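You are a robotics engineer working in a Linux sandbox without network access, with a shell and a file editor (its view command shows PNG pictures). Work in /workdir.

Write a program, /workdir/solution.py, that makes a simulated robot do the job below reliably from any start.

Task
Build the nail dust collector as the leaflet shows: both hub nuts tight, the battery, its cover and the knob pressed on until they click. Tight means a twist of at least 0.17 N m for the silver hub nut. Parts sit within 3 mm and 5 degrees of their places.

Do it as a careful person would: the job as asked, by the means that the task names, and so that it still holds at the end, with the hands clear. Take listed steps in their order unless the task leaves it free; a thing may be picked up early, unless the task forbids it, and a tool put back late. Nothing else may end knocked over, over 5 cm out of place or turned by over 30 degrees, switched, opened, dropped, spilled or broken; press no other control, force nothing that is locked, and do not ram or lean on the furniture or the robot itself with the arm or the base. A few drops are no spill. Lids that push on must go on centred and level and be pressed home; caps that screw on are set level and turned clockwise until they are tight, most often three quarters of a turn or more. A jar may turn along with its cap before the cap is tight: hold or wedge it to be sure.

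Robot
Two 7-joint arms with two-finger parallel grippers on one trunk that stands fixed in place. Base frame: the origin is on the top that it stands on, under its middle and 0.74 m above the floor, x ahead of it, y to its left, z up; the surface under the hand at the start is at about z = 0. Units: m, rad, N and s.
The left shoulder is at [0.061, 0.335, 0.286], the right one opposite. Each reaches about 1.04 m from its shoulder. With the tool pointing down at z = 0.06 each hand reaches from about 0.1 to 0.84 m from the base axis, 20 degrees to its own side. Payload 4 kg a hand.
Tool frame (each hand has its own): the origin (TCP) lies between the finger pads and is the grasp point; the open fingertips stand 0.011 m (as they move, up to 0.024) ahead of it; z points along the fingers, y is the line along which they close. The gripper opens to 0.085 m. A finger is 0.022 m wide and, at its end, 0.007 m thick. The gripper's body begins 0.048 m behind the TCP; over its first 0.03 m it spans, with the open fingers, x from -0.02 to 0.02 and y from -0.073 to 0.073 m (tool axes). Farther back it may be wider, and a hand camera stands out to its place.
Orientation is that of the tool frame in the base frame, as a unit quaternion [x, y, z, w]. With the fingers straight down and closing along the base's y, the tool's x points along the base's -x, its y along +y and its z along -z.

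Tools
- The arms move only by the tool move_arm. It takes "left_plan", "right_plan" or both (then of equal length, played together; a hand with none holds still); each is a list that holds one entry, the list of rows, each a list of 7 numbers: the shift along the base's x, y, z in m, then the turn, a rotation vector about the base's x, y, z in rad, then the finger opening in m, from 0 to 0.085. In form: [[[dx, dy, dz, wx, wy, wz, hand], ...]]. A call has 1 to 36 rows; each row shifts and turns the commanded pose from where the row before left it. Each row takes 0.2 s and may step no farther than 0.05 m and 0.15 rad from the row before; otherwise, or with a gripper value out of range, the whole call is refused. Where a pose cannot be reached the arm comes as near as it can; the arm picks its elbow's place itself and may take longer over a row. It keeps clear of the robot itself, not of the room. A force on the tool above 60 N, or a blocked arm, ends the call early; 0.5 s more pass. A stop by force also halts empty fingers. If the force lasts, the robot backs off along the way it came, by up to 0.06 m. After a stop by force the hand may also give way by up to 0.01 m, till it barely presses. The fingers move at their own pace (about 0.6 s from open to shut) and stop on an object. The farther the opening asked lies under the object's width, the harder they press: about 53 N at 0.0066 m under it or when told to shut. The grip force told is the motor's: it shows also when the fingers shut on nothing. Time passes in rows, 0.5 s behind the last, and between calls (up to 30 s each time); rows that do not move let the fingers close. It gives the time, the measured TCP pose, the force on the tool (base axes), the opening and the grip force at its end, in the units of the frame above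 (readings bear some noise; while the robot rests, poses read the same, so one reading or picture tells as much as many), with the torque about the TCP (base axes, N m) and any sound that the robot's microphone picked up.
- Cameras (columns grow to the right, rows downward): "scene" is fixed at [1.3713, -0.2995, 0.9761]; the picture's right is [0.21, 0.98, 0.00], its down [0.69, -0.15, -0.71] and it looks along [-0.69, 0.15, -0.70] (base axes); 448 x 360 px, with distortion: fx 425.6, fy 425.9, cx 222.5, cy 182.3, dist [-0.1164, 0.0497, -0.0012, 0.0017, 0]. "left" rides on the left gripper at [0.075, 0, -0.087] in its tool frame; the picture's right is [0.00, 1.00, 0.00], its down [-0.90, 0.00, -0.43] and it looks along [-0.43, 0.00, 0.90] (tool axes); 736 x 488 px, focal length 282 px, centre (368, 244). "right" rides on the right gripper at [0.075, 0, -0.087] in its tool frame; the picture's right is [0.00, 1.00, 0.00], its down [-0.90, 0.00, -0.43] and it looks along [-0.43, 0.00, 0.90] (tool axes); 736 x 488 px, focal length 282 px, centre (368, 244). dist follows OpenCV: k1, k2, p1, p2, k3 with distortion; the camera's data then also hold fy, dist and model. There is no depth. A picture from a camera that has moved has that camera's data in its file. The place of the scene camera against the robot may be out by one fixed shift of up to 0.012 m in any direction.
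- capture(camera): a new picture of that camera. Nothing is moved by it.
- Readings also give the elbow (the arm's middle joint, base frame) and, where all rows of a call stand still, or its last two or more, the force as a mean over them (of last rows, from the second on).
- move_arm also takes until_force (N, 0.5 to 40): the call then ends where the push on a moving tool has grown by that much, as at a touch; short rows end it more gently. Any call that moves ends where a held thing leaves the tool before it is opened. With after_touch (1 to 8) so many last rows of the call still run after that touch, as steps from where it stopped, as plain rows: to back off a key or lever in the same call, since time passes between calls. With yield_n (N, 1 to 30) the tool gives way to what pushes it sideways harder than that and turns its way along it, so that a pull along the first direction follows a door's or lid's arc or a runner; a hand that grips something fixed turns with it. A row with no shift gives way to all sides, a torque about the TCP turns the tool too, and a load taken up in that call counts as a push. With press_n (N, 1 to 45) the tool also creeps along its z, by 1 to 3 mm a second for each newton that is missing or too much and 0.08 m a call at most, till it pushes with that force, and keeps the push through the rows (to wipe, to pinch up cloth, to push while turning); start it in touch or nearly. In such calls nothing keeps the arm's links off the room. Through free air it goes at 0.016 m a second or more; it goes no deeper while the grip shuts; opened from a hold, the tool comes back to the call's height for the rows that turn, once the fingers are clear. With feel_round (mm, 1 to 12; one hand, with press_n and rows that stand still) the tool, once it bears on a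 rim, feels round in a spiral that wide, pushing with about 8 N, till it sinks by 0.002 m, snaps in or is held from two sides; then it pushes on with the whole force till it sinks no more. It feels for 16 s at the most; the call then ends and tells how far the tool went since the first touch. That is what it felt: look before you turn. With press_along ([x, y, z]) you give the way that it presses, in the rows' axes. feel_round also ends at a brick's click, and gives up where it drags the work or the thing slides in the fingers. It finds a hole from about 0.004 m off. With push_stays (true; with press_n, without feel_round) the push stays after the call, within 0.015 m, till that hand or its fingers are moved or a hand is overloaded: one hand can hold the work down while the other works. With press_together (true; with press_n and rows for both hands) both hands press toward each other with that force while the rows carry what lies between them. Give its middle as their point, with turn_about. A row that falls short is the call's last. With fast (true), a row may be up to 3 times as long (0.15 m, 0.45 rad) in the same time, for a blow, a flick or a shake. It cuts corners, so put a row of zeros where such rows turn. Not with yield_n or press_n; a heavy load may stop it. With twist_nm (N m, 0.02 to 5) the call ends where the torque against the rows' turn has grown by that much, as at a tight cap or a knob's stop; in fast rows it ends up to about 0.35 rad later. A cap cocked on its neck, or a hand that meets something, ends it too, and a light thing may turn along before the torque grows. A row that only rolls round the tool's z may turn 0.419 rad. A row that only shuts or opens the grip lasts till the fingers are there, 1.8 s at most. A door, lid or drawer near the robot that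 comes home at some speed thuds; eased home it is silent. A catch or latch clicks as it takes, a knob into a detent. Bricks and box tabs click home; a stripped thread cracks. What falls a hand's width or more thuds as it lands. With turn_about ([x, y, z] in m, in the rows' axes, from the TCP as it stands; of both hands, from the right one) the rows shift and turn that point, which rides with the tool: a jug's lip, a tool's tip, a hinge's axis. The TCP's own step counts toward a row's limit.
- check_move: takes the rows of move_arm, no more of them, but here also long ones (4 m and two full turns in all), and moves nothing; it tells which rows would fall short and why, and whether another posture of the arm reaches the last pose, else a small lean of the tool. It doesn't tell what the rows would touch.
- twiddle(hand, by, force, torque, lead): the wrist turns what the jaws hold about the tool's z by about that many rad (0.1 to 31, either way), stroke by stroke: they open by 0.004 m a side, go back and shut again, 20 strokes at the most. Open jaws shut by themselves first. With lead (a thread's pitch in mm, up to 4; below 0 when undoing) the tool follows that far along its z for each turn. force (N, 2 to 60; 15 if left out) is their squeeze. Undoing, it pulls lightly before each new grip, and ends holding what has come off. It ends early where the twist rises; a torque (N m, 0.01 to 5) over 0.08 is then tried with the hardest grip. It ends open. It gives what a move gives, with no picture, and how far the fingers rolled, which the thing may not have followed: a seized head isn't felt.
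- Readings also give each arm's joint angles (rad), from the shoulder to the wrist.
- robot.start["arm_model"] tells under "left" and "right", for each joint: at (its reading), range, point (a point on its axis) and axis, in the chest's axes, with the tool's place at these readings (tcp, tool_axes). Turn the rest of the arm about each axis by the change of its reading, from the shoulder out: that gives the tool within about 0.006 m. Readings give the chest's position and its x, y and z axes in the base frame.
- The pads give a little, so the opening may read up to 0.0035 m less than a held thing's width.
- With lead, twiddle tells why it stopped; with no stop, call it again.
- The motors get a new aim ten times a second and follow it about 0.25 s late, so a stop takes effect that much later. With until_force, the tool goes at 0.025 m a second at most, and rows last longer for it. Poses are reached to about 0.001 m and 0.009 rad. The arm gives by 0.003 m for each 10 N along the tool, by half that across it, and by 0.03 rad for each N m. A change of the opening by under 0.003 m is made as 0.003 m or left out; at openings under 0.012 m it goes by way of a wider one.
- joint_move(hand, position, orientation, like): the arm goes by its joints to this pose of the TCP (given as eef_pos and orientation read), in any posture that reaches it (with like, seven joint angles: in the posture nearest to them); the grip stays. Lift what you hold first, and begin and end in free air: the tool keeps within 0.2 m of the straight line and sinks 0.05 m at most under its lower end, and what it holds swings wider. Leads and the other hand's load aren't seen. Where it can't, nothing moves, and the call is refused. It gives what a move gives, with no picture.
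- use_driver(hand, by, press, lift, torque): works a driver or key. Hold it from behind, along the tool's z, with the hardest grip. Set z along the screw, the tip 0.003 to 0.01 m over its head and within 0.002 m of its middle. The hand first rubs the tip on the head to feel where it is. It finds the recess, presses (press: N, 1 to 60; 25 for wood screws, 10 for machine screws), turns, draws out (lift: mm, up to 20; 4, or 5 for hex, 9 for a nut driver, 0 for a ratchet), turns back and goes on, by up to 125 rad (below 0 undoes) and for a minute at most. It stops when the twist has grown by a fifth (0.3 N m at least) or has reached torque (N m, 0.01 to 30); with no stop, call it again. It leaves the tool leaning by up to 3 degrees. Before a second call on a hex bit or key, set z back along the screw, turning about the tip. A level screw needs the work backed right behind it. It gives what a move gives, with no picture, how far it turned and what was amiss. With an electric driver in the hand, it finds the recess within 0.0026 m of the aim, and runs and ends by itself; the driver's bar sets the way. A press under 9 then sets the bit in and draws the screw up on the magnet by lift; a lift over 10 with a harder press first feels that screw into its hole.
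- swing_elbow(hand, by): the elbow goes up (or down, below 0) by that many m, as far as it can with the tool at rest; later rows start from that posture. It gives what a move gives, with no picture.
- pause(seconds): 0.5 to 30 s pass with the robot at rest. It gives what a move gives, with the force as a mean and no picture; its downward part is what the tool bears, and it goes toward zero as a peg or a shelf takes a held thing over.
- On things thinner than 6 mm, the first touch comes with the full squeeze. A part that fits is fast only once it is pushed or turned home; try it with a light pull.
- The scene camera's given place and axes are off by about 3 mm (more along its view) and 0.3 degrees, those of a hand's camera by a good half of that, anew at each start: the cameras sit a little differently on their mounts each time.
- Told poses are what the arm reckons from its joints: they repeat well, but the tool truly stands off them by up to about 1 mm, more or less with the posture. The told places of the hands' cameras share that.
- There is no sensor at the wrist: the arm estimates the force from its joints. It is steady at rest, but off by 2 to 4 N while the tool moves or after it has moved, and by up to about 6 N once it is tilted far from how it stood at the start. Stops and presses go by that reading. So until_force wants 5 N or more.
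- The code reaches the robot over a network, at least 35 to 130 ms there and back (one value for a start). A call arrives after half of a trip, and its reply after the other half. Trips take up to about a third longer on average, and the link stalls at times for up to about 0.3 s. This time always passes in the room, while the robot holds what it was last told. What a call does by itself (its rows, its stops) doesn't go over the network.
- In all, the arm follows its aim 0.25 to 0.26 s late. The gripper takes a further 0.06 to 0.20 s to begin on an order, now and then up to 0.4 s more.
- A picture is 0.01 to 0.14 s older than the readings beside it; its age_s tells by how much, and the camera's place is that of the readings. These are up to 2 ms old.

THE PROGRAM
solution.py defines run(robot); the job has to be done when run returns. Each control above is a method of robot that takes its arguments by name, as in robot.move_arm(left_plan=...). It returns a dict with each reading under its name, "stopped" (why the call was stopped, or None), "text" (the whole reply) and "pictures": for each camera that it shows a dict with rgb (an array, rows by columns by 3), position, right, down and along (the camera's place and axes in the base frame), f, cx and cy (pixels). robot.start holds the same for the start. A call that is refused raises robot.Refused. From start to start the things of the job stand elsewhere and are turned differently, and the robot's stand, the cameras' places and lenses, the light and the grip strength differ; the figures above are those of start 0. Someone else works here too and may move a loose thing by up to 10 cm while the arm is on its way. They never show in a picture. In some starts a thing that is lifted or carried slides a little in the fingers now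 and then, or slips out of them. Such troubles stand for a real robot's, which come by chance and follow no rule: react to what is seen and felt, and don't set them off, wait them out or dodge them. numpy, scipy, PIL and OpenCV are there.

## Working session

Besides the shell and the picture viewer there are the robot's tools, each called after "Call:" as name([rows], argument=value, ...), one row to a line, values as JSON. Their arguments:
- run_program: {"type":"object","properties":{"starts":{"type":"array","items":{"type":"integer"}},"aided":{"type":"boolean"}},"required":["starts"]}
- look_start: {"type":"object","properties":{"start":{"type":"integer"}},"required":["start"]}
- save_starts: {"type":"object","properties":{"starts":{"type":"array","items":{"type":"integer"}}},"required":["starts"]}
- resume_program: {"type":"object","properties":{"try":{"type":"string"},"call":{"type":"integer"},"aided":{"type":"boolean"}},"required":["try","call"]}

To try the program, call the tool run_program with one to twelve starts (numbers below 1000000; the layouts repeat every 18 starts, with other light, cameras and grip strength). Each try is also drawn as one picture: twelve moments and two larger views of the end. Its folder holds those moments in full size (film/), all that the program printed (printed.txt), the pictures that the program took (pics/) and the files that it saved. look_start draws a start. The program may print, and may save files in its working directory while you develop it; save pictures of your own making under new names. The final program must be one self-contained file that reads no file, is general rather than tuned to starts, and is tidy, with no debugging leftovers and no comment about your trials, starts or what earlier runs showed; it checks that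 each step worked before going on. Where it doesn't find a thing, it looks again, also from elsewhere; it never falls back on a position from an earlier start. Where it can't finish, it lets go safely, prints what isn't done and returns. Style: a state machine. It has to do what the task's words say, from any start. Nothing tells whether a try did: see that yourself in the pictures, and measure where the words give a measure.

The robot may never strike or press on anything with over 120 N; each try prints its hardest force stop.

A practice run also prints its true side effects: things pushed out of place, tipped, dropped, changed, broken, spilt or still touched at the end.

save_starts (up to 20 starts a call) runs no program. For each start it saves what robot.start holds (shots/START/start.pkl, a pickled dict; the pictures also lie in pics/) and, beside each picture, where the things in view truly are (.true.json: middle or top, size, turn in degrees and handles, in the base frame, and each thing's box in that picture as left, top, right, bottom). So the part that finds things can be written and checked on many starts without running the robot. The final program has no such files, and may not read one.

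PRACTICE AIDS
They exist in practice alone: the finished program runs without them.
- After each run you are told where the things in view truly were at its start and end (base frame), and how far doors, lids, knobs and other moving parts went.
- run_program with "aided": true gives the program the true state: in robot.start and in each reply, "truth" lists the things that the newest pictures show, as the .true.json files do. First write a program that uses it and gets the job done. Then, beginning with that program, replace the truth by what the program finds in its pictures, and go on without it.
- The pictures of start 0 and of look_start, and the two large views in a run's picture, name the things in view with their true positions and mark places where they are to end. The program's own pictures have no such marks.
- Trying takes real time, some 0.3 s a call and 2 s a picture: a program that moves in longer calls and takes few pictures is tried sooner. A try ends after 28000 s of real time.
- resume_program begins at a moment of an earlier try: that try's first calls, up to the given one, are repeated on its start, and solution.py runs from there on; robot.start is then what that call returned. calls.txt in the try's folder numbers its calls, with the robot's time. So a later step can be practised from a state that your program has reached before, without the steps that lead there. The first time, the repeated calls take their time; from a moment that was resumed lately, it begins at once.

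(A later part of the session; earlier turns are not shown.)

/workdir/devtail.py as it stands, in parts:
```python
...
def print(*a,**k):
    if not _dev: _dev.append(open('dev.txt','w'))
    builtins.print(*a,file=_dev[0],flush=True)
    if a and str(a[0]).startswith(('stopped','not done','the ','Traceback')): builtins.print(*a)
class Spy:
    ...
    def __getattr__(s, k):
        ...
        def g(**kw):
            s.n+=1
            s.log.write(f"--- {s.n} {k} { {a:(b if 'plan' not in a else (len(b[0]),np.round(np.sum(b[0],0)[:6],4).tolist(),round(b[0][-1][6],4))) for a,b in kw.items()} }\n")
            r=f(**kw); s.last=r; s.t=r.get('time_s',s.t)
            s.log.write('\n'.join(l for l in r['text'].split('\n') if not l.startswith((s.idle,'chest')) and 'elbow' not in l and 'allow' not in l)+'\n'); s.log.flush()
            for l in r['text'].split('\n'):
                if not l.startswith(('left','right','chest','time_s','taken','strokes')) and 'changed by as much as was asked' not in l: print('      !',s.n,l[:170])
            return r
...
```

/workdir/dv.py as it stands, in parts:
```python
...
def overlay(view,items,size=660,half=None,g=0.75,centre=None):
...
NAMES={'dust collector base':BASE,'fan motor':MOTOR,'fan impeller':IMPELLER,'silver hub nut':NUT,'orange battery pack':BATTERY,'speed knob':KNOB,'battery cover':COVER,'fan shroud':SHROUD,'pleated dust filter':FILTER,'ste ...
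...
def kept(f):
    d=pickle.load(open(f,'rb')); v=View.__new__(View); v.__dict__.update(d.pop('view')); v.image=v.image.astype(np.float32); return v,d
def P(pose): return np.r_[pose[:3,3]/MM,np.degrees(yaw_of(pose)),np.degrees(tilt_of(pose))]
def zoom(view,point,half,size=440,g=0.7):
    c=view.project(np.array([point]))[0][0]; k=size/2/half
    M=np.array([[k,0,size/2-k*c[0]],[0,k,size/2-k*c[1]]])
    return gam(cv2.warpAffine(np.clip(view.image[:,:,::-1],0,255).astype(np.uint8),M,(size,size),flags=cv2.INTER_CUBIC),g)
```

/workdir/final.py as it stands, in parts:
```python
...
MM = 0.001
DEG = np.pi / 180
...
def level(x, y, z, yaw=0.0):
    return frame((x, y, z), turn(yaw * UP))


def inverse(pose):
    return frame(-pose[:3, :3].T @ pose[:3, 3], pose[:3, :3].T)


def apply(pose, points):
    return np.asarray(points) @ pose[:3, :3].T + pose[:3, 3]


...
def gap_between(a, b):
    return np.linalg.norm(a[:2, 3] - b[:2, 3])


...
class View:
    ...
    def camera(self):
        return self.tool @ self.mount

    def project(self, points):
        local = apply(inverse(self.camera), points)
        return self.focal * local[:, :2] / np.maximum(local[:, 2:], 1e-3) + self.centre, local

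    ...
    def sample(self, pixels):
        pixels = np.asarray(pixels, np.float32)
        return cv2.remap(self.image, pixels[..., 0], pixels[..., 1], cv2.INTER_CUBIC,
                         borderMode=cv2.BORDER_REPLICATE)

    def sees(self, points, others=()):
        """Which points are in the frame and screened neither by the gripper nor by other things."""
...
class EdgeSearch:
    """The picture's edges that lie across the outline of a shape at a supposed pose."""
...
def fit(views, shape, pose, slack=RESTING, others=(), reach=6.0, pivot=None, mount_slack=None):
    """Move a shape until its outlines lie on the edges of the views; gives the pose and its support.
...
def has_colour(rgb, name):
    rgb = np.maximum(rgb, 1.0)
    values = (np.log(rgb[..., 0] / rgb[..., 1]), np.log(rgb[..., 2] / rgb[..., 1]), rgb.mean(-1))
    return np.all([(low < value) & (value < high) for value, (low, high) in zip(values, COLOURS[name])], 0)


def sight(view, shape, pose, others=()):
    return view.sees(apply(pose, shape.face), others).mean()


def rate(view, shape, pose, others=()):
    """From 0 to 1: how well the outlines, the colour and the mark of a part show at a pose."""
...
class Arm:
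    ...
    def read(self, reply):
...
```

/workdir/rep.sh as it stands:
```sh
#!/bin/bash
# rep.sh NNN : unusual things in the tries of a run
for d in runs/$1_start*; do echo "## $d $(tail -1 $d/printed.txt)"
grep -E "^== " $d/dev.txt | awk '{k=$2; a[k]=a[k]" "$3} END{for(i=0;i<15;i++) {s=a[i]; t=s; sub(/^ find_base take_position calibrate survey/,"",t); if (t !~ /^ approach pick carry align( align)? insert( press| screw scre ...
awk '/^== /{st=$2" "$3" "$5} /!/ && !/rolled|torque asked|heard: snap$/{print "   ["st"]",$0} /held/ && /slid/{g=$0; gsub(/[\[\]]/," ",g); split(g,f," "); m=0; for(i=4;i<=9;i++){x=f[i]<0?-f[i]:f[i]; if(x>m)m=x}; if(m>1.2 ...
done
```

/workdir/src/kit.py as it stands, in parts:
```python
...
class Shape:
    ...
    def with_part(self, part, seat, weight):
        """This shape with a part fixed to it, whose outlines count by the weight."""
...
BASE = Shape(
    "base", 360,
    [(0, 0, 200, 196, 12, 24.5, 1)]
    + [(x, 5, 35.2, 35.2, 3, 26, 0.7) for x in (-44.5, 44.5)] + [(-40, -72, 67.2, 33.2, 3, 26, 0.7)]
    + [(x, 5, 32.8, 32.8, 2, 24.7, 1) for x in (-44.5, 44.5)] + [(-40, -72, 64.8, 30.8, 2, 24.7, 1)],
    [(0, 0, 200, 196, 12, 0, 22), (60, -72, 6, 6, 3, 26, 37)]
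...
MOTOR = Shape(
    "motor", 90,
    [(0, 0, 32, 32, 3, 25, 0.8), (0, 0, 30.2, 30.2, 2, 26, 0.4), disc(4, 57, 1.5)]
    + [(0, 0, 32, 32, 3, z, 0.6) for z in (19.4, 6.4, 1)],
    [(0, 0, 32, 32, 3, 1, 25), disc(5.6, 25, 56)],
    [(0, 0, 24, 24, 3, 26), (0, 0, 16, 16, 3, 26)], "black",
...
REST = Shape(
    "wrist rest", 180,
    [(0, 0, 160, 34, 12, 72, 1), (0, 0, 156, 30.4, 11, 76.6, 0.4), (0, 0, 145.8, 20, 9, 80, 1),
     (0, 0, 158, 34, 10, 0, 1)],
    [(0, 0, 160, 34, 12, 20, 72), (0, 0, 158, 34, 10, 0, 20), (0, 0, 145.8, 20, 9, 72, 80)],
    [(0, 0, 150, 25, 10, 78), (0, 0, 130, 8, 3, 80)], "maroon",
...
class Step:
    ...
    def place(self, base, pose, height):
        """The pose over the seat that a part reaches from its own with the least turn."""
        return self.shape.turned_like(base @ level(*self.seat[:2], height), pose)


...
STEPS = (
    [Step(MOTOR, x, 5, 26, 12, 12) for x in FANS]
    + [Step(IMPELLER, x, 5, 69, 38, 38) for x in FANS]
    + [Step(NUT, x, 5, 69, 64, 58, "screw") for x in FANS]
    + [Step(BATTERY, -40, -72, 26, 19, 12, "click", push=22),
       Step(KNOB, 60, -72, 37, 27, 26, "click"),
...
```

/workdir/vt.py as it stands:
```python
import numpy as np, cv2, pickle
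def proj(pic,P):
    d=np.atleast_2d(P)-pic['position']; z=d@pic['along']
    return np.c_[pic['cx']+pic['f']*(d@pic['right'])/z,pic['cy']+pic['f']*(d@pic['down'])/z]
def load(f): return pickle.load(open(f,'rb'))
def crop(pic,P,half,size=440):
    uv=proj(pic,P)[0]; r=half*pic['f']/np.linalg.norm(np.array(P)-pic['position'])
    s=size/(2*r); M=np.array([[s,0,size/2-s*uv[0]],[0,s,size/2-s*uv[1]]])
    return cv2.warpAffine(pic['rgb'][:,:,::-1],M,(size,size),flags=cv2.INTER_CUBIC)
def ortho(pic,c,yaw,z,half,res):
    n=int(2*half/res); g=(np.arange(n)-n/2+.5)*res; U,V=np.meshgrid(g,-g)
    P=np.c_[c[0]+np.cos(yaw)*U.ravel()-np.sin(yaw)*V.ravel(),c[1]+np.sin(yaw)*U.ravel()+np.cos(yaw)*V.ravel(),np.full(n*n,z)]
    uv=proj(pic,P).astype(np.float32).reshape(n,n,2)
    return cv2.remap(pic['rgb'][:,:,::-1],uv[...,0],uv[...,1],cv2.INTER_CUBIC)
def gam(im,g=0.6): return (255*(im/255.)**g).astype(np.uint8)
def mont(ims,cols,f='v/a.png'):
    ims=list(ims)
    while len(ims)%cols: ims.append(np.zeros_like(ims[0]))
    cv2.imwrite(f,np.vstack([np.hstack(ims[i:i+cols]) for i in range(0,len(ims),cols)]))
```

```bash
cd /workdir && for d in runs/014_start*; do echo $d $(stat -c %y $d/s0000.pkl $d/dev.txt | cut -c12-19); done; sed -i 's|/!/ \&\& !/rolled\|torque asked|/!/ \&\& !/stops so far\|rolled\|torque asked|' rep.sh; sed -i "s/'taken','strokes'/'taken','strokes','stops so far'/" devtail.py
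cat > t.py <<'E'
exec(open('dv.py').read())
def best(run,point,n=2):
    L=[]
    for f in sorted(glob.glob(f'runs/{run}/v*.pkl')):
        v,d=kept(f); p=np.array([point])
        if v.sees(p+[0,0,.02]).all() and v.sees(p).all(): L.append((np.linalg.norm(v.camera[:3,3]-point),f,v))
    L.sort(key=lambda e:e[0]); print(run,[(round(a,2),b[-9:]) for a,b,_ in L[:6]]); return [zoom(v,point,0.06*282/a) for a,_,v in L[:n]]
ims=best('014_start6',(.228,.291,.02))+best('014_start7',(.288,.163,.012))+best('014_start9',(.193,.199,.012))
v,d=kept('runs/014_start10/v0008.pkl'); ims.append(zoom(v,(.485,-.121,.03),130)); ims.append(overlay(v,[(BASE,level(.487,-.120,.008,135.5*DEG))],size=440))
mont(ims,4)
E
python t.py
```

```text
runs/014_start10 14:49:28 14:53:27
runs/014_start11 14:49:29 15:14:27
runs/014_start12 14:49:46 15:16:39
runs/014_start13 14:49:31 15:17:05
runs/014_start14 14:49:42 15:15:31
runs/014_start15 14:49:20 15:16:58
runs/014_start3 14:49:21 15:13:31
runs/014_start5 14:49:19 15:16:03
runs/014_start6 14:49:47 14:55:19
runs/014_start7 14:49:18 14:57:21
runs/014_start8 14:49:46 15:18:33
runs/014_start9 14:49:30 14:55:54
014_start6 [(np.float64(0.3), 'v0059.pkl'), (np.float64(0.3), 'v0140.pkl'), (np.float64(0.33), 'v0143.pkl'), (np.float64(0.33), 'v0062.pkl'), (np.float64(0.33), 'v0098.pkl'), (np.float64(0.34), 'v0035.pkl')]
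014_start7 [(np.float64(0.23), 'v0196.pkl'), (np.float64(0.23), 'v0209.pkl'), (np.float64(0.27), 'v0203.pkl'), (np.float64(0.27), 'v0191.pkl'), (np.float64(0.28), 'v0128.pkl'), (np.float64(0.28), 'v0101.pkl')]
014_start9 [(np.float64(0.21), 'v0134.pkl'), (np.float64(0.25), 'v0129.pkl'), (np.float64(0.28), 'v0035.pkl'), (np.float64(0.28), 'v0169.pkl'), (np.float64(0.29), 'v0062.pkl'), (np.float64(0.29), 'v0196.pkl')]
```

View /workdir/v/a.png

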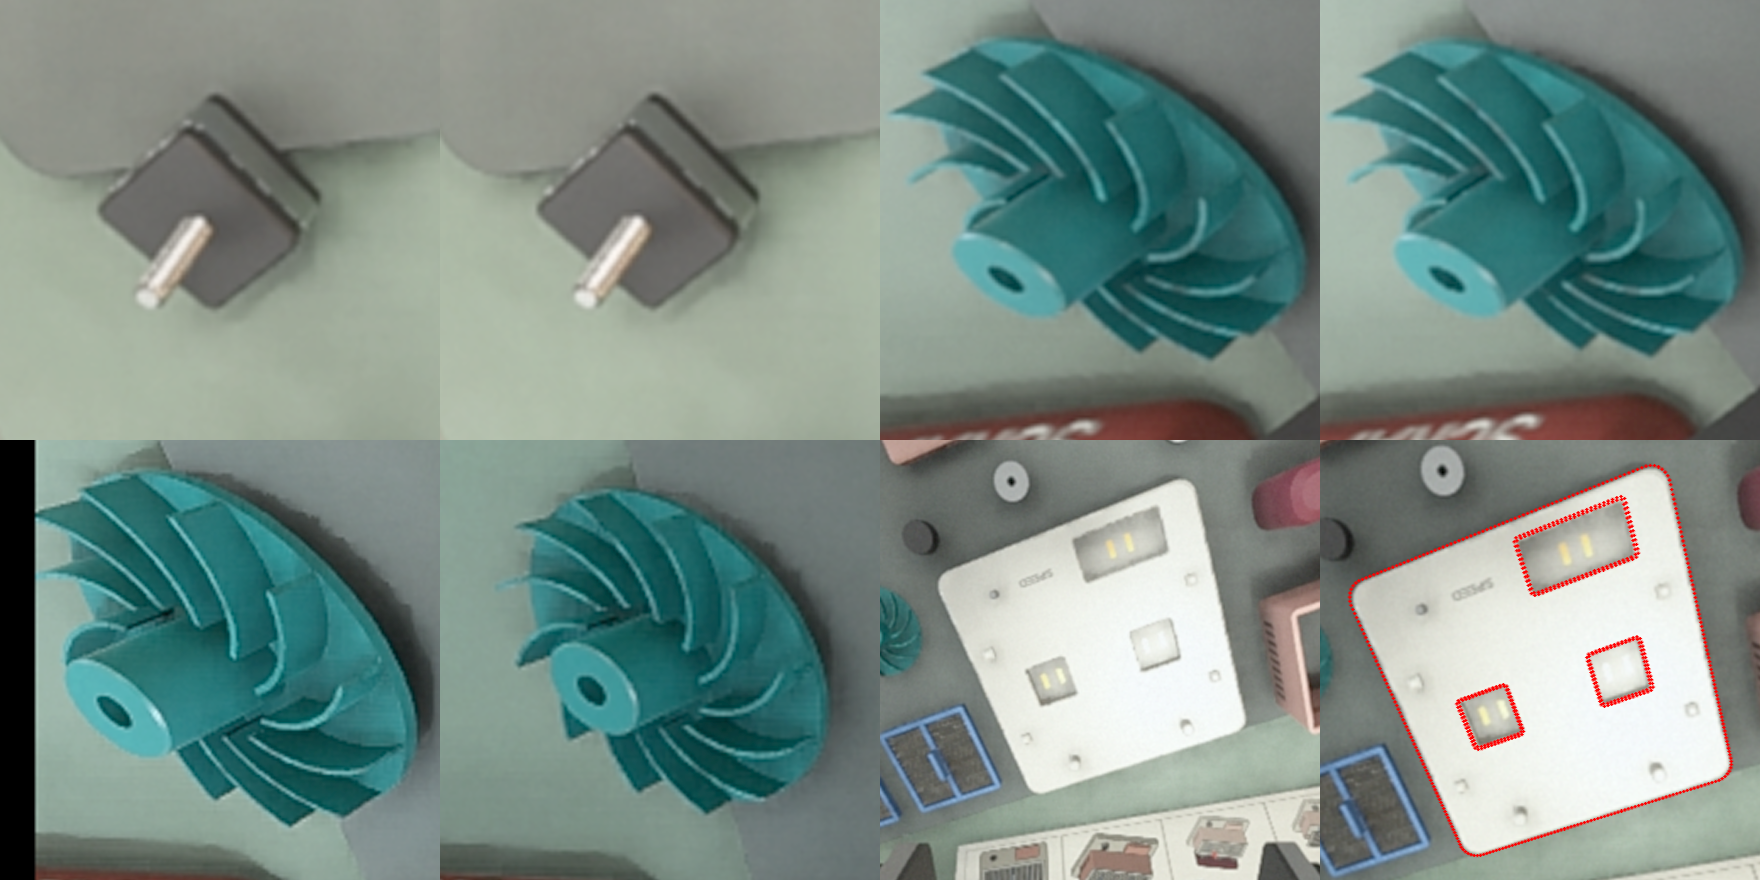

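```bash
cd /workdir && python - <<'E'
import json,collections
Z=collections.defaultdict(list)
for s in range(18):
    T={}
    for c in ('scene','left','right'):
        for t in json.load(open(f'shots/{s}/pics/000_{c}.true.json'))['things']: T[t['name'],tuple(t['centre'])]=t
    for (n,c),t in T.items(): Z[n].append((s,round(c[2],4),t.get('size')))
for n,l in Z.items():
    m=collections.Counter(z for _,z,_ in l).most_common(1)[0][0]
    print(n,m,len(l),[e[2] for e in l if e[1]==m][0],[e for e in l if abs(e[1]-m)>0.00015 ][:6])
E
sed -n '/== 8 approach/,/== 8 carry/p' runs/014_start13/dev.txt | cut -c1-150; echo; sed -n '/== 1 approach/,/== 1 pick/p;/== 4 approach/,/== 4 pick/p' runs/014_start14/dev.txt | cut -c1-150 | grep -v look; echo;  sed -n '/== 12 approach/,/== 12 pick/p' runs/014_start8/dev.txt | cut -c1-150 | grep -v look
```

```text
dust collector base 0.029 18 [0.2, 0.196, 0.042] []
fan motor 0.037 36 [0.032, 0.032, 0.057] [(6, 0.033, [0.032, 0.032, 0.057])]
fan impeller 0.018 36 [0.072, 0.068, 0.02] [(7, 0.016, [0.072, 0.068, 0.02])]
pleated dust filter 0.021 36 [0.083, 0.083, 0.025] []
fan shroud 0.046 18 [0.182, 0.093, 0.075] []
steel grille 0.018 18 [0.182, 0.093, 0.02] []
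wrist rest 0.048 18 [0.16, 0.034, 0.08] []
silver hub nut 0.014 36 [0.025, 0.024, 0.012] []
orange battery pack 0.02 18 [0.064, 0.03, 0.024] []
battery cover 0.015 18 [0.072, 0.038, 0.014] []
speed knob 0.016 18 [0.024, 0.023, 0.016] []
dust collector board 0.004 2 [0.65, 0.34, 0.008] []
dust collector leaflet 0.133 16 [0.42, 0.193, 0.265] []
== 8 approach call 353 t 900.1 real 1373
    lower -0.0 [ 0.  -2.   0.6] [-0.37  0.65]
    look 358
    fit battery cover 0.73 [-0.13  0.71 -0.   -0.17  0.  ]
    detect battery cover 0.007999809585674448 0.1 s [(0.66, 508, 307, 2)]
== 8 pick call 358 t 907.5 real 1378
    lower -0.3 [-0.9 -2.   1.6] [ 0.8  -0.15]
    look 365
    fit battery cover 0.18 [ 0.11  0.44 -0.   -0.4   0.  ]
== 8 approach call 367 t 918.9 real 1387
    lower 1.0 [ 0.2 -1.8  2. ] [ 0.3  -0.05]
    look 372
    fit battery cover 0.17 [-0.3   0.45 -0.    0.82  0.  ]
    detect battery cover 0.007999799231688488 0.1 s [(0.67, 414, 276, 5)]
== 8 approach call 372 t 924.4 real 1392
    lower -1.1 [ 0.7 -2.1  2.6] [ 0.12 -0.14]
    look 377
    fit battery cover 0.72 [-0.06  0.06 -0.    0.05  0.  ]
    detect battery cover 0.007999013698201453 0.1 s [(0.65, 414, 276, 5)]
== 8 pick call 377 t 930.8 real 1396
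    lower 0.1 [-0.2 -2.1  3.1] [0.39 0.01]
    look 382
    fit battery cover 0.7 [-0.34 -0.19 -0.   -0.1   0.  ]
    fit battery cover 0.78 [ 0.08  0.43 -0.66  0.    0.16]
== 8 carry call 382 t 938.2 real 1409

== 1 approach call 68 t 120.3 real 184
    lower -0.2 [ 0.6 -0.2  1.2] [0.56 0.48]
    fit motor 0.74 [-0.35  0.33  0.    0.35  0.  ]
    detect motor 0.008000140216215527 0.4 s []
== 1 survey call 73 t 127.0 real 189
    detect motor 0.008 1.3 s [(0.79, 818, -294, 36), (0.79, 818, -293, 36)]
    detect motor 0.034 1.2 s [(0.53, 817, -292, 36), (0.51, 719, -83, 2), (0.46, 719, -95, 1), (0.45, 720, -96, 1)]
    detect motor 0.0 0.9 s [(0.38, 818, -292, 36), (0.37, 818, -295, 36)]
== 1 approach call 80 t 135.3 real 198
    lower 0.4 [0.6 0.3 1.9] [ 0.46 -0.43]
    fit motor 0.67 [-0.24 -0.02  0.    0.75  0.  ]
    detect motor 0.008000256992982142 0.2 s [(0.56, 818, -294, 37)]
== 1 pick call 84 t 143.7 real 204
== 4 approach call 151 t 238.2 real 320
    lower 0.2 [-0.9 -0.2 -1.5] [-0.34 -0.3 ]
    fit hub nut 0.94 [-0.06 -0.46  0.   -0.46  0.  ]
    detect hub nut 0.008000022270637305 0.0 s [(0.84, 506, -254, 1)]
    confirm knob [0.31] [ 581.46 -250.36    8.     -0.6     0.  ]
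== 4 survey call 155 t 243.4 real 324
    detect knob 0.008 0.2 s [(0.9, 582, -251, -1), (0.9, 581, -251, -7), (0.9, 581, -251, -3), (0.9, 582, -251, -3)]
    detect knob 0.034 0.4 s [(0.42, 751, -70, 9), (0.39, 655, -74, 3), (0.35, 589, -256, -4), (0.34, 466, -248, 10)]
    detect knob 0.0 0.3 s [(0.82, 580, -252, -33), (0.82, 580, -250, 16), (0.8, 580, -250, -14), (0.31, 580, -253, 11)]
== 4 approach call 162 t 251.4 real 336
    lower -0.1 [-0.7  1.  -0.2] [0.59 0.44]
    fit hub nut 0.94 [0.07 0.24 0.   0.06 0.  ]
    detect hub nut 0.00800002692186511 0.1 s [(0.84, 506, -254, 0)]
== 4 pick call 166 t 258.8 real 341

== 12 approach call 455 t 1029.5 real 1562
    lower 0.3 [-3.4 -0.9  2.5] [-0.43  0.6 ]
    fit grille 0.87 [-0.49  0.05  0.   -0.16  0.  ]
    detect grille 0.008002989475883748 0.5 s [(0.53, 781, -155, 135), (0.37, 837, -151, 46), (0.37, 774, -88, 45)]
== 12 survey call 459 t 1035.1 real 1566
    detect grille 0.008 0.9 s [(0.86, 776, -149, 135), (0.86, 776, -150, 135), (0.42, 745, -119, 135)]
    detect grille 0.034 0.9 s [(0.39, 838, -204, 135), (0.32, 807, -173, 135), (0.32, 814, -186, 135), (0.24, 779, -151, 135)]
    detect grille 0.0 0.8 s [(0.49, 778, -149, 135), (0.43, 846, -160, 45)]
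== 12 approach call 466 t 1044.1 real 1575
    lower 1.4 [-1.7 -1.5  1.9] [-0.09  0.27]
    fit grille 0.83 [-0.35  0.09  0.   -0.08  0.  ]
    detect grille 0.008003765343110427 0.5 s [(0.47, 776, -150, 135), (0.46, 748, -122, 135), (0.38, 838, -150, 45)]
== 12 survey call 470 t 1052.7 real 1580
    detect grille 0.008 0.9 s [(0.89, 775, -150, 135), (0.89, 775, -149, 135), (0.41, 845, -157, 45), (0.36, 708, -82, 135)]
    detect grille 0.034 0.8 s [(0.51, 784, -159, 135), (0.5, 750, -125, 135), (0.34, 805, -172, 135), (0.21, 835, -147, 45)]
    detect grille 0.0 0.8 s [(0.38, 770, -145, 135), (0.34, 839, -151, 45)]
== 12 approach call 477 t 1062.9 real 1588
    lower -0.4 [-2.7 -0.8  3.3] [ 0.78 -0.24]
    fit grille 0.86 [-0.33 -0.51  0.   -0.12  0.  ]
    detect grille 0.00800322868254357 0.5 s [(0.49, 776, -149, 135)]
== 12 survey call 481 t 1071.9 real 1594
    detect grille 0.008 0.9 s [(0.88, 775, -150, 135), (0.88, 775, -150, 135), (0.39, 710, -84, 135), (0.36, 744, -119, 135)]
    detect grille 0.034 1.0 s [(0.44, 808, -174, 135), (0.43, 814, -184, 135), (0.35, 831, -134, 44), (0.24, 779, -149, 135)]
    detect grille 0.0 0.8 s [(0.47, 777, -149, 135), (0.44, 846, -160, 45)]
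== 12 approach call 488 t 1080.0 real 1602
    lower -0.0 [-1.6  1.5  1. ] [-0.88  0.1 ]
    fit grille 0.88 [ 0.05 -0.32  0.    0.04  0.  ]
    detect grille 0.008002642398254935 0.5 s [(0.53, 776, -150, 135), (0.46, 747, -121, 135), (0.37, 779, -83, 45)]
    confirm grille [0.59] [ 775.63 -149.7     8.    134.91    0.  ]
== 12 pick call 492 t 1088.2 real 1608
```

```bash
cd /workdir && sed -n '/== 6 insert/,/== 6 inspect/p' runs/014_start8/dev.txt | cut -c1-150; for r in 014_start8 014_start3; do echo $r; a=$(grep "== 6 press" runs/$r/dev.txt | head -1 | awk '{print $5}'); b=$(grep "== 6 inspect" runs/$r/dev.txt | awk '{print $5}'); awk -v a=$a -v b=$b '/^--- /{n=$2} n>a+3&&n<=b&&/eef_pos/{z=$NF} n>a+3&&n<=b&&/_force: \[/{printf "%s:%s %s%s%s  ", n, z, $2,$3,$4} n>a&&n<=b&&/heard/{printf "SNAP "}' runs/$r/log.txt | tr -d '[]' | fold -w 200; echo; done
```

```text
== 6 insert call 245 t 738.5 real 1176
    lower -1.3 [-5.1 -3.8  9. ] [-0.5  0.2]
== 6 press call 252 t 750.7 real 1199
    lower 7.9 [-1.7 -0.1  2.6] [0.03 0.24]
      ! 264 heard: snap
    lower 2.2 [-3.1 -0.3  3. ] [0.03 0.44]
== 6 press call 270 t 774.9 real 1238
    lower 2.4 [-1.6 -0.1  2.1] [ 0.53 -0.06]
    lower 2.4 [-2.  -0.4  2.9] [0.43 0.34]
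== 6 press call 280 t 790.1 real 1259
    lower 2.2 [-1.7  1.3  3. ] [0.53 0.04]
    lower 2.3 [-3.6  0.4  1.6] [-0.17 -0.56]
== 6 inspect call 291 t 806.3 real 1282
014_start8
256:0.0746 -1.7,-0.1,2.6  257:0.0746 -0.6,0.6,4.4  258:0.0745 -2.1,-0.7,7.8  259:0.0743 -2.7,-0.3,10.9  260:0.0737 -3.6,-0.6,13.5  261:0.0733 -4.4,-0.9,15.4  262:0.0731 -4.0,-1.4,18.2  263:0.0726 -3.7
,0.0,20.1  264:0.0689 -3.9,0.4,18.1  SNAP 265:0.0731 -1.1,0.5,0.5  266:0.0727 -1.3,0.5,0.4  267:0.0784 -3.1,1.1,1.3  268:0.0689 -2.8,0.0,3.9  269:0.0689 -3.1,-0.3,3.0  270:0.099 -1.3,0.3,2.8  271:0.09
88 -1.2,0.3,3.0  272:0.0989 -0.6,0.8,3.8  273:0.0691 -1.5,-0.1,2.7  274:0.0691 -1.6,-0.1,2.1  275:0.0773 -1.1,0.2,1.3  276:0.0772 -1.2,0.1,1.3  277:0.0782 -1.6,0.8,1.2  278:0.0691 -2.1,-0.3,3.2  279:0
.0691 -2.0,-0.4,2.9  280:0.0988 -1.3,0.3,1.4  281:0.0984 -1.3,0.3,1.5  282:0.0986 -1.5,0.2,1.1  283:0.069 -1.5,1.1,3.5  284:0.0689 -1.7,1.3,3.0  285:0.0775 -1.5,1.3,0.9  286:0.078 -1.4,1.4,0.9  287:0.
0781 -1.8,1.1,0.9  288:0.078 -1.2,1.8,0.9  289:0.069 -3.2,0.8,1.6  290:0.069 -3.6,0.4,1.6  291:0.0993 0.2,-0.8,1.4  
014_start3
255:0.0768 0.1,-0.7,-0.2  256:0.0768 -1.0,-0.4,3.1  257:0.0767 -2.2,0.1,6.3  258:0.0766 -1.5,-0.2,9.2  259:0.076 -3.1,-0.2,11.2  260:0.0734 -0.7,-0.1,8.5  261:0.0733 -1.6,0.2,11.4  262:0.0733 -2.8,0.6
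,14.6  263:0.0729 -3.7,1.0,17.5  264:0.0723 -4.1,1.8,20.6  265:0.072 -3.0,0.7,23.0  266:0.0718 -4.3,1.0,26.1  267:0.0715 -4.3,2.2,28.8  268:0.0712 -4.8,1.5,32.2  269:0.0677 0.9,0.0,1.8  SNAP 270:0.076
1 1.7,-0.4,-0.3  271:0.0757 1.3,-0.1,0.5  272:0.0775 0.6,-0.6,0.7  273:0.0678 0.8,-1.0,2.4  274:0.0987 2.5,-2.1,-0.4  
```

```bash
cd /workdir && cat >> dv.py <<'E'
SH={s.name:s for s in NAMES.values()}
def assembly_at(n):
    a=BASE
    for st in STEPS[:n]: a=a.with_part(st.shape,st.seat,st.weight)
    return a
def scene(d): return [(assembly_at(d['done']),d['base'])]+[(SH[n],p) for n,p in d['loose']]
E
cat > t4.py <<'E'
exec(open('dv.py').read())
import collections,sys
R=collections.defaultdict(list)
for run in sorted(glob.glob('runs/01[34]_start*')):
    files=sorted(glob.glob(run+'/v*.pkl')); first=None
    for f in files:
        v,d=kept(f)
        if d['state']=='approach': first=d; break
    if first is None: continue
    for f in files:
        v,d=kept(f)
        if d['state']=='survey' and d['done']==0 and not d['loose']: d=first; kind='far'
        elif d['state']=='approach': kind='side'
        else: continue
        T=scene(d)
        for t in T[1:]:
            O=[o for o in T if o is not t]; sh,p=t
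            if sight(v,sh,p,O)<=.6: continue
            k='near' if kind=='side' and gap_between(p,v.tool)<.035 and sh is STEPS[d['done']].shape else kind
            p,s=fit([v],sh,p,others=O,reach=3)
            face=apply(p,sh.face); seen=v.sees(face,O); rgb=v.sample(v.project(face[seen])[0][None])[0]; shade=np.median(rgb.mean(1))
            c=has_colour(rgb,sh.colour); u=c&(np.abs(rgb.mean(1)-shade)<15+.2*shade)
            m=99
            if sh.mark is not None and v.sees(apply(p,sh.mark),O).all(): m=np.median(np.abs(v.sample(v.project(apply(p,sh.mark))[0][None])[0].mean(1)-shade))
            R[sh.name,k].append((s,c.mean(),u.mean(),m,rate(v,sh,p,O),f))
for (n,k),l in sorted(R.items()):
    A=np.array([e[:5] for e in l]); q=lambda i:np.percentile(A[:,i],[0,5,50]).round(2)
    print(f'{n[:9]:9s} {k:4s} {len(l):4d} sup',q(0),'col',q(1),'uni',q(2) if SH[n].colour in('black','silver') else '','mark',q(3).round() if SH[n].mark is not None else '','rate',q(4),min(l,key=lambda e:e[4])[5][7:-4])
E
time python t4.py
```

```text
battery   far    49 sup [0.77 0.8  0.83] col [1. 1. 1.] uni  mark  rate [0.77 0.8  0.83] 4_start13/v0038
battery   near   11 sup [0.74 0.75 0.86] col [1. 1. 1.] uni  mark  rate [0.74 0.75 0.86] 4_start13/v0270
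battery   side   22 sup [0.66 0.67 0.76] col [1. 1. 1.] uni  mark  rate [0.66 0.67 0.75] 4_start8/v0135
battery c far    47 sup [0.63 0.64 0.71] col [1. 1. 1.] uni  mark  rate [0.63 0.65 0.71] 4_start13/v0032
battery c near   13 sup [0.18 0.5  0.79] col [0.   0.41 1.  ] uni  mark  rate [0.   0.43 0.79] 4_start13/v0372
battery c side   59 sup [0.75 0.77 0.85] col [1. 1. 1.] uni  mark  rate [0.75 0.77 0.84] 4_start14/v0042
filter    far    93 sup [0.73 0.76 0.85] col [0.95 0.99 1.  ] uni  mark  rate [0.73 0.76 0.84] 4_start13/v0032
filter    near   24 sup [0.81 0.82 0.92] col [1. 1. 1.] uni  mark  rate [0.81 0.82 0.92] 4_start13/v0458
filter    side   38 sup [0.74 0.75 0.86] col [1. 1. 1.] uni  mark  rate [0.74 0.75 0.87] 4_start13/v0129
grille    far    43 sup [0.76 0.81 0.93] col [1. 1. 1.] uni [0.83 0.85 1.  ] mark  rate [0.76 0.81 0.93] 4_start13/v0032
grille    near   13 sup [0.79 0.82 0.88] col [1. 1. 1.] uni [0.44 0.44 0.51] mark  rate [0.53 0.54 0.68] 4_start8/v0470
grille    side   23 sup [0.76 0.76 0.87] col [1. 1. 1.] uni [0.84 0.85 1.  ] mark  rate [0.76 0.76 0.87] 4_start8/v0236
hub nut   far   107 sup [0.54 0.67 0.91] col [1. 1. 1.] uni [1. 1. 1.] mark [ 75. 103. 150.] rate [0.72 0.8  0.91] 4_start13/v0026
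hub nut   near   24 sup [0.7  0.79 0.91] col [1. 1. 1.] uni [0.75 0.96 1.  ] mark [107. 111. 161.] rate [0.82 0.83 0.91] 4_start13/v0172
hub nut   side   38 sup [0.3  0.8  0.92] col [1. 1. 1.] uni [1. 1. 1.] mark [109. 112. 159.] rate [0.83 0.87 0.91] 4_start8/v0135
impeller  far    93 sup [0.68 0.72 0.83] col [0.81 0.87 0.99] uni  mark  rate [0.69 0.72 0.84] 4_start8/v0032
impeller  near   27 sup [0.71 0.75 0.84] col [0.88 0.9  0.97] uni  mark  rate [0.71 0.77 0.84] 4_start13/v0150
impeller  side   41 sup [0.48 0.75 0.82] col [0.76 0.77 0.94] uni  mark  rate [0.74 0.76 0.81] 4_start13/v0072
knob      far    58 sup [0.61 0.82 0.91] col [1. 1. 1.] uni [1. 1. 1.] mark  rate [0.8  0.83 0.92] 4_start13/v0029
knob      near   11 sup [0.35 0.47 0.85] col [1. 1. 1.] uni [1. 1. 1.] mark  rate [0.67 0.74 0.88] 4_start13/v0314
knob      side   61 sup [0.11 0.51 0.9 ] col [1. 1. 1.] uni [1. 1. 1.] mark  rate [0.31 0.84 0.91] 4_start14/v0155
motor     far    58 sup [0.51 0.62 0.75] col [0.89 0.9  0.94] uni [0.85 0.86 0.9 ] mark [27. 30. 78.] rate [0.51 0.62 0.75] 4_start13/v0038
motor     near   30 sup [0.61 0.66 0.73] col [0.92 0.92 0.94] uni [0.86 0.86 0.89] mark [ 9. 36. 72.] rate [0.3  0.62 0.74] 4_start14/v0073
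motor     side   13 sup [0.7  0.7  0.75] col [0.89 0.89 0.92] uni [0.86 0.87 0.89] mark [ 55.  55. 135.] rate [0.7  0.7  0.75] 4_start11/v0042
shroud    far    26 sup [0.8  0.81 0.93] col [0.9  0.95 1.  ] uni  mark  rate [0.8  0.81 0.93] 4_start3/v0026
shroud    near    8 sup [0.82 0.83 0.89] col [0.98 0.98 0.99] uni  mark  rate [0.82 0.83 0.89] 4_start15/v0379
shroud    side    3 sup [0.8 0.8 0.8] col [1. 1. 1.] uni  mark  rate [0.8 0.8 0.8] 4_start13/v0414
wrist res far    28 sup [0.63 0.65 0.72] col [0.97 0.98 1.  ] uni  mark  rate [0.63 0.65 0.72] 4_start3/v0026
wrist res near    9 sup [0.69 0.69 0.71] col [1. 1. 1.] uni  mark  rate [0.69 0.69 0.71] 3_start2/v0502
wrist res side    7 sup [0.51 0.52 0.59] col [0.87 0.9  1.  ] uni  mark  rate [0.51 0.52 0.59] 3_start2/v0482
real	0m25.653s
user	0m24.817s
sys	0m0.527s
```

```bash
cd /workdir && cat > t.py <<'E'
exec(open('dv.py').read())
ims=[]
for f,sh,p in (('014_start13/v0023',REST,level(.795,.187,.008,2*DEG)),('014_start13/v0026',REST,level(.795,.187,.008,2*DEG)),('013_start2/v0502',REST,level(.792,.179,.008,0)),('014_start14/v0073',MOTOR,level(.818,-.294,.008,36*DEG))):
    v,d=kept(f'runs/{f}.pkl'); p,s=fit([v],sh,p,reach=4); print(s,P(p))
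    a=overlay(v,[(sh,p)],size=480,g=.55)
    S=EdgeSearch(v,sh,p,(),3); lo,hi=S.pixels.min(0),S.pixels.max(0)
    ims+=[a,overlay(v,[],size=480,g=.55,half=(hi-lo).max()/2+12,centre=(lo+hi)/2)]
mont(ims,4)
E
python t.py
```

```text
0.5930767645909235 [794.65 187.1    8.     2.32   0.  ]
0.5558577116431425 [794.63 187.58   8.     2.38   0.  ]
0.6886814164629752 [791.51 178.53   8.     0.06   0.  ]
0.7356439097656204 [ 817.54 -293.59    8.     36.08    0.  ]
```

View /workdir/v/a.png

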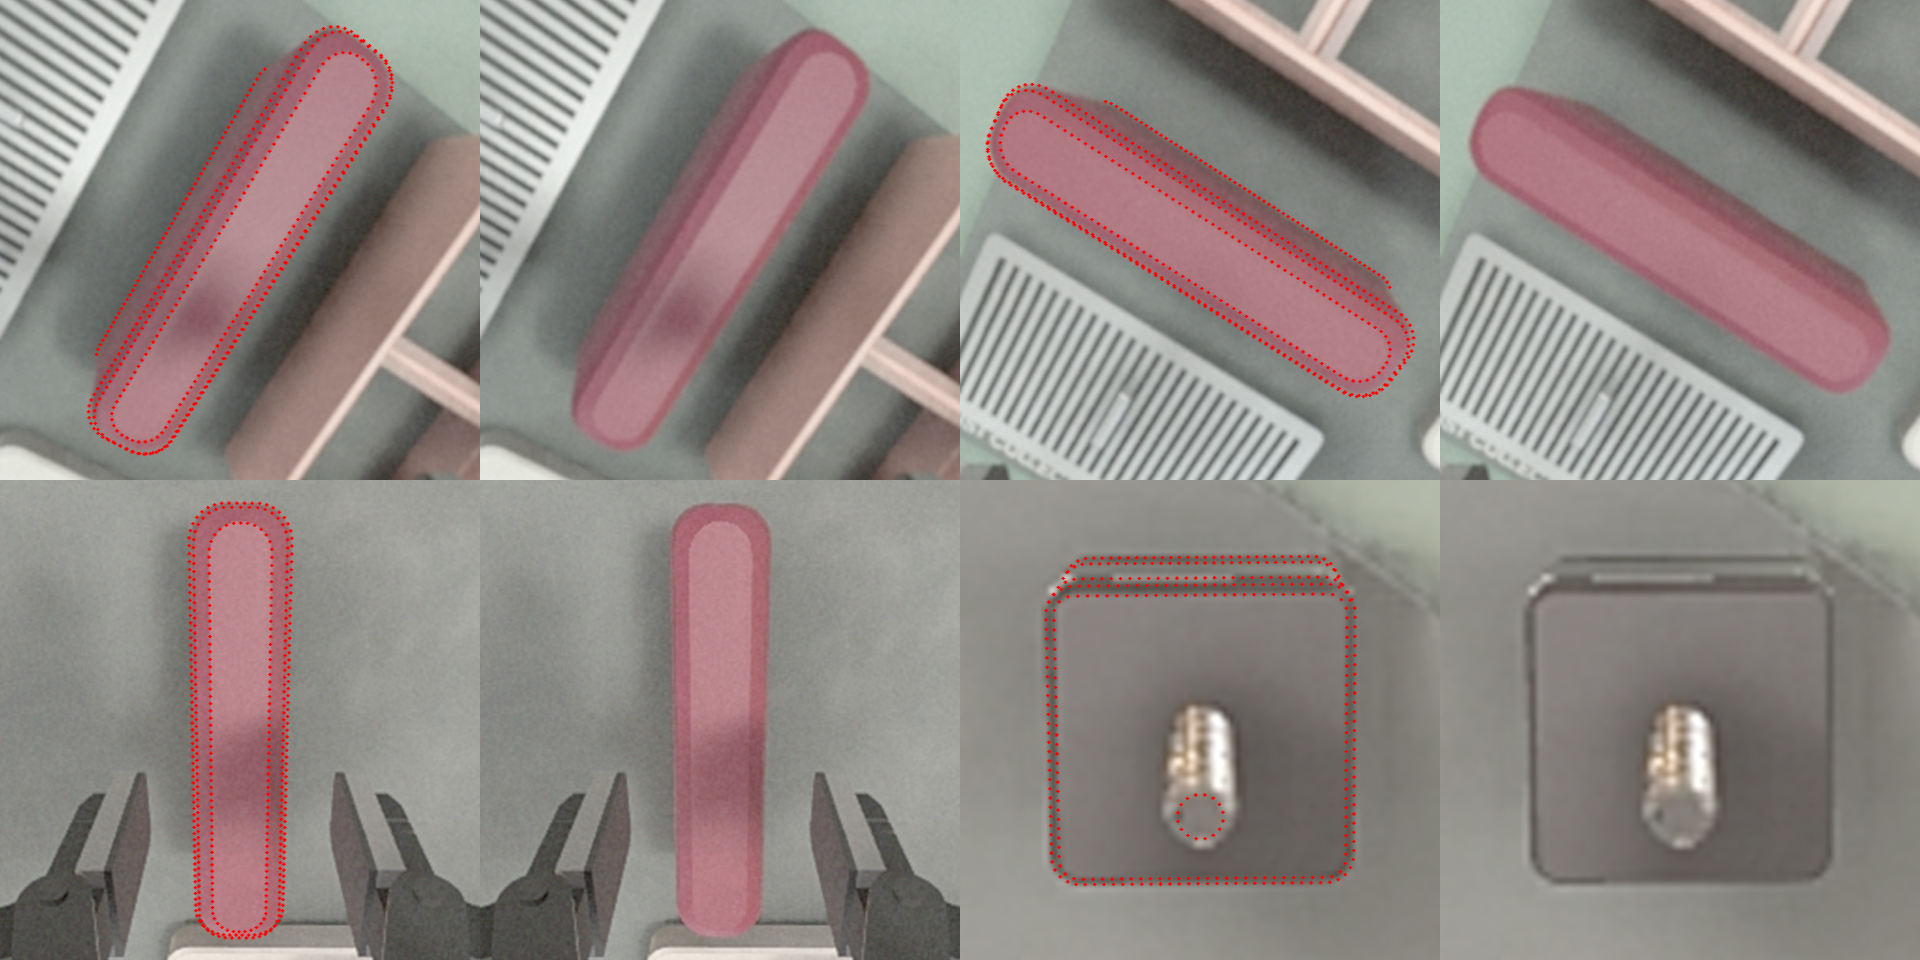

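```bash
cd /workdir && cat > slips.py <<'E'
exec(open('dv.py').read())
import sys
for run in sorted(g for a in sys.argv[1:] for g in glob.glob(f'runs/{a}_start*')):
    S=[pickle.load(open(g,'rb')) for g in sorted(glob.glob(run+'/s[0-9]*.pkl'))]
    for i,s in enumerate(S):
        if s['state']=='recover':
            tool=s['arms'][s['arm']]['tool']; p=tool@s['held']; nxt=[t for t in S[i:] if t['state']=='carry']
            print(run[5:],s['part'][0],'left at',(p[:3,3]-s['part'][1][:3,3])/MM,'landed',nxt and P(inverse(s['part'][1])@nxt[0]['part'][1]))
E
python slips.py 013 014; cat > t.py <<'E'
exec(open('dv.py').read())
ims=[]
for f in ('014_start3/v0406','014_start13/v0475','014_start13/v0098'):
    f=sorted(glob.glob(f'runs/{f[:-6]}/v*.pkl'),key=lambda g:abs(int(g[-8:-4])-int(f[-4:])))[0]
    v,d=kept(f); st=STEPS[d['done']]; T=scene(d); seat=st.place(d['base'],d['part'][1],st.seat[2])
    base,_=fit([v],*T[0],others=T[1:]+[(st.shape,seat)],reach=4); T[0]=(T[0][0],base); seat=st.place(base,seat,st.seat[2])
    for O in (T[1:],T):
        p,s=fit([v],st.shape,seat,others=O,reach=4); print(f,d['state'],round(s,2),P(inverse(seat)@p))
        ims.append(overlay(v,[(st.shape,p,O)],size=480))
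mont(ims,3)
E
python t.py
```

```text
013_start2 motor left at [ 0.65 -0.69 49.5 ] landed [-7.54 -7.23  0.   -1.03  0.  ]
013_start2 filter left at [ 0.32  0.57 91.2 ] landed [ 1.48  0.55 -0.   -0.29  0.  ]
014_start12 impeller left at [ 2.8  -4.43 80.2 ] landed [ 0.06  0.34 -0.   -1.91  0.  ]
014_start12 filter left at [105.84 -75.72 112.5 ] landed [-80.76 -13.26   0.     0.14   0.  ]
014_start15 hub nut left at [ 0.21  0.41 79.8 ] landed [ 4.63 -2.28 -0.    1.38  0.  ]
014_start5 impeller left at [-0.33  0.47 80.  ] landed [ 0.33 -0.66 -0.    5.9   0.  ]
014_start5 filter left at [-0.04  1.05 60.1 ] landed [-0.06 -0.43  0.    0.24  0.  ]
014_start7 motor left at [  9.65 -71.46  49.  ] landed [-15.44 -16.55   0.    -0.22   0.  ]
runs/014_start3/v0405.pkl inspect 0.66 [-1.13  2.32 -0.    0.01  0.  ]
runs/014_start3/v0405.pkl inspect 0.85 [-1.1   0.11  0.    0.05  0.  ]
runs/014_start13/v0475.pkl inspect 0.53 [ 0.78 -1.68 -0.   -0.02  0.  ]
runs/014_start13/v0475.pkl inspect 0.68 [ 0.75 -3.1  -0.    0.08  0.  ]
runs/014_start13/v0098.pkl inspect 0.48 [ 0.35  0.12 -0.   -0.29  0.  ]
runs/014_start13/v0098.pkl inspect 0.56 [ 0.35  0.14 -0.   -0.07  0.  ]
```

View /workdir/v/a.png

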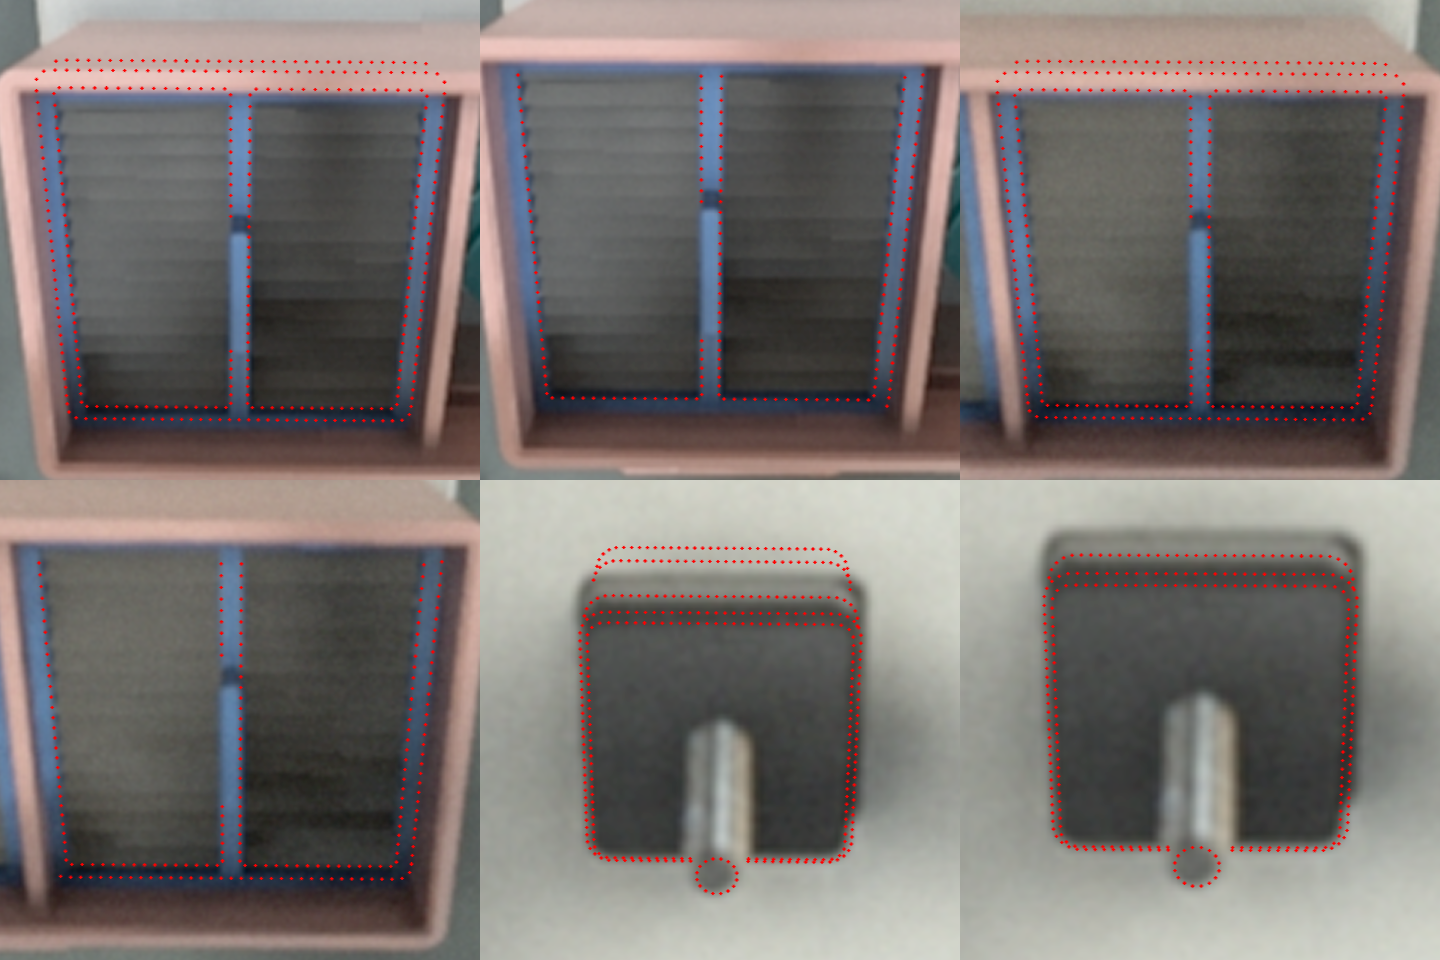

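```bash
cd /workdir; for d in runs/01[34]_start*; do echo -n "${d#runs/}: "; awk '/^== .* screw/{s=$2} /fingers rolled/{printf "%s:%s",s,$NF; printf " "} /torque asked/{printf "T "}' $d/dev.txt; echo; done; grep -A14 "twiddle" runs/013_start4/log.txt | grep -E "^---|torque|rolled|stopped|force" | sed -n 13,40p | cut -c1-140; grep -h "confirm base" runs/01[34]*/dev.txt | head
```

```text
013_start1: 4:13.003 4:13.003 4:11.903 T 4:0.035 T 5:13.003 5:13.003 5:12.235 T 5:0.035 T 
013_start2: 4:13.003 4:13.003 4:11.624 T 4:0.349 T 4:0.035 T 5:13.003 5:13.003 5:11.798 T 5:0.035 T 
013_start4: 4:13.003 4:13.003 4:11.798 T 4:0.209 T 4:0.209 T 4:0.157 T 5:13.003 5:13.003 5:11.903 T 5:0.192 T 
014_start10: 
014_start11: 4:13.003 4:13.003 4:11.798 T 4:0.035 T 5:13.003 5:13.003 5:11.903 T 5:0.192 T 
014_start12: 4:13.003 4:13.003 4:11.816 T 4:0.052 T 5:13.003 5:13.003 5:11.921 T 5:0.209 T 5:0.192 T 
014_start13: 4:13.003 4:13.003 4:11.903 T 4:0.349 T 4:0.035 T 5:13.003 5:13.003 5:11.798 T 5:0.192 T 
014_start14: 4:13.003 4:13.003 4:11.903 T 4:0.052 T 5:13.003 5:13.003 5:11.798 T 5:0.035 T 
014_start15: 4:13.003 4:13.003 4:11.903 T 4:0.035 T 5:13.003 5:13.003 5:11.903 T 5:0.209 T 5:0.192 T 
014_start3: 4:13.003 4:13.003 4:11.729 T 4:0.035 T 5:13.003 5:13.003 5:11.798 T 5:0.192 T 
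014_start5: 4:13.003 4:13.003 4:11.903 T 4:0.052 T 5:13.003 5:13.003 5:11.903 T 5:0.192 T 
014_start6: 
014_start7: 
014_start8: 4:13.003 4:13.003 4:12.252 T 4:0.052 T 5:13.003 5:13.003 5:11.903 T 5:0.209 T 5:0.192 T 
014_start9: 
fingers rolled: 13.003
--- 167 move_arm {'right_plan': (2, [0.0, 0.0, 0.0, 0.0, 0.0, 0.0], 0.036)}
--- 170 twiddle {'hand': 'right', 'by': 13.0, 'force': 15, 'torque': 0.3, 'lead': np.float64(1.0)}
right_force: [0.6, 0.3, 0.4]
right_mean force: [0.68, 0.29, 0.49]
right_ft_torque: [0.0, 0.18, 0.09]
right_gripper_force: 0.0
fingers rolled: 11.798
stopped: the twist at the wrist rose to the torque asked for
--- 171 move_arm {'right_plan': (2, [0.0, 0.0, 0.0, 0.0, 0.0, 0.0], 0.036)}
--- 174 twiddle {'hand': 'right', 'by': 13.0, 'force': 15, 'torque': 0.3, 'lead': np.float64(1.0)}
right_force: [0.5, -0.3, 1.7]
right_mean force: [0.53, -0.28, 1.65]
right_ft_torque: [0.02, 0.18, 0.1]
right_gripper_force: 0.1
fingers rolled: 0.209
stopped: the twist at the wrist rose to the torque asked for
--- 175 move_arm {'right_plan': (2, [0.0, 0.0, 0.0, 0.0, 0.0, 0.0], 0.036)}
--- 179 twiddle {'hand': 'right', 'by': 13.0, 'force': 15, 'torque': 0.3, 'lead': np.float64(1.0)}
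right_force: [0.2, 0.0, 1.1]
right_mean force: [0.23, 0.01, 1.08]
right_ft_torque: [0.08, 0.12, 0.17]
right_gripper_force: 0.1
fingers rolled: 0.209
stopped: the twist at the wrist rose to the torque asked for
--- 180 move_arm {'right_plan': (2, [0.0, 0.0, 0.0, 0.0, 0.0, 0.0], 0.036)}
--- 185 twiddle {'hand': 'right', 'by': 13.0, 'force': 15, 'torque': 0.3, 'lead': np.float64(1.0)}
right_force: [1.1, 0.7, 1.0]
```

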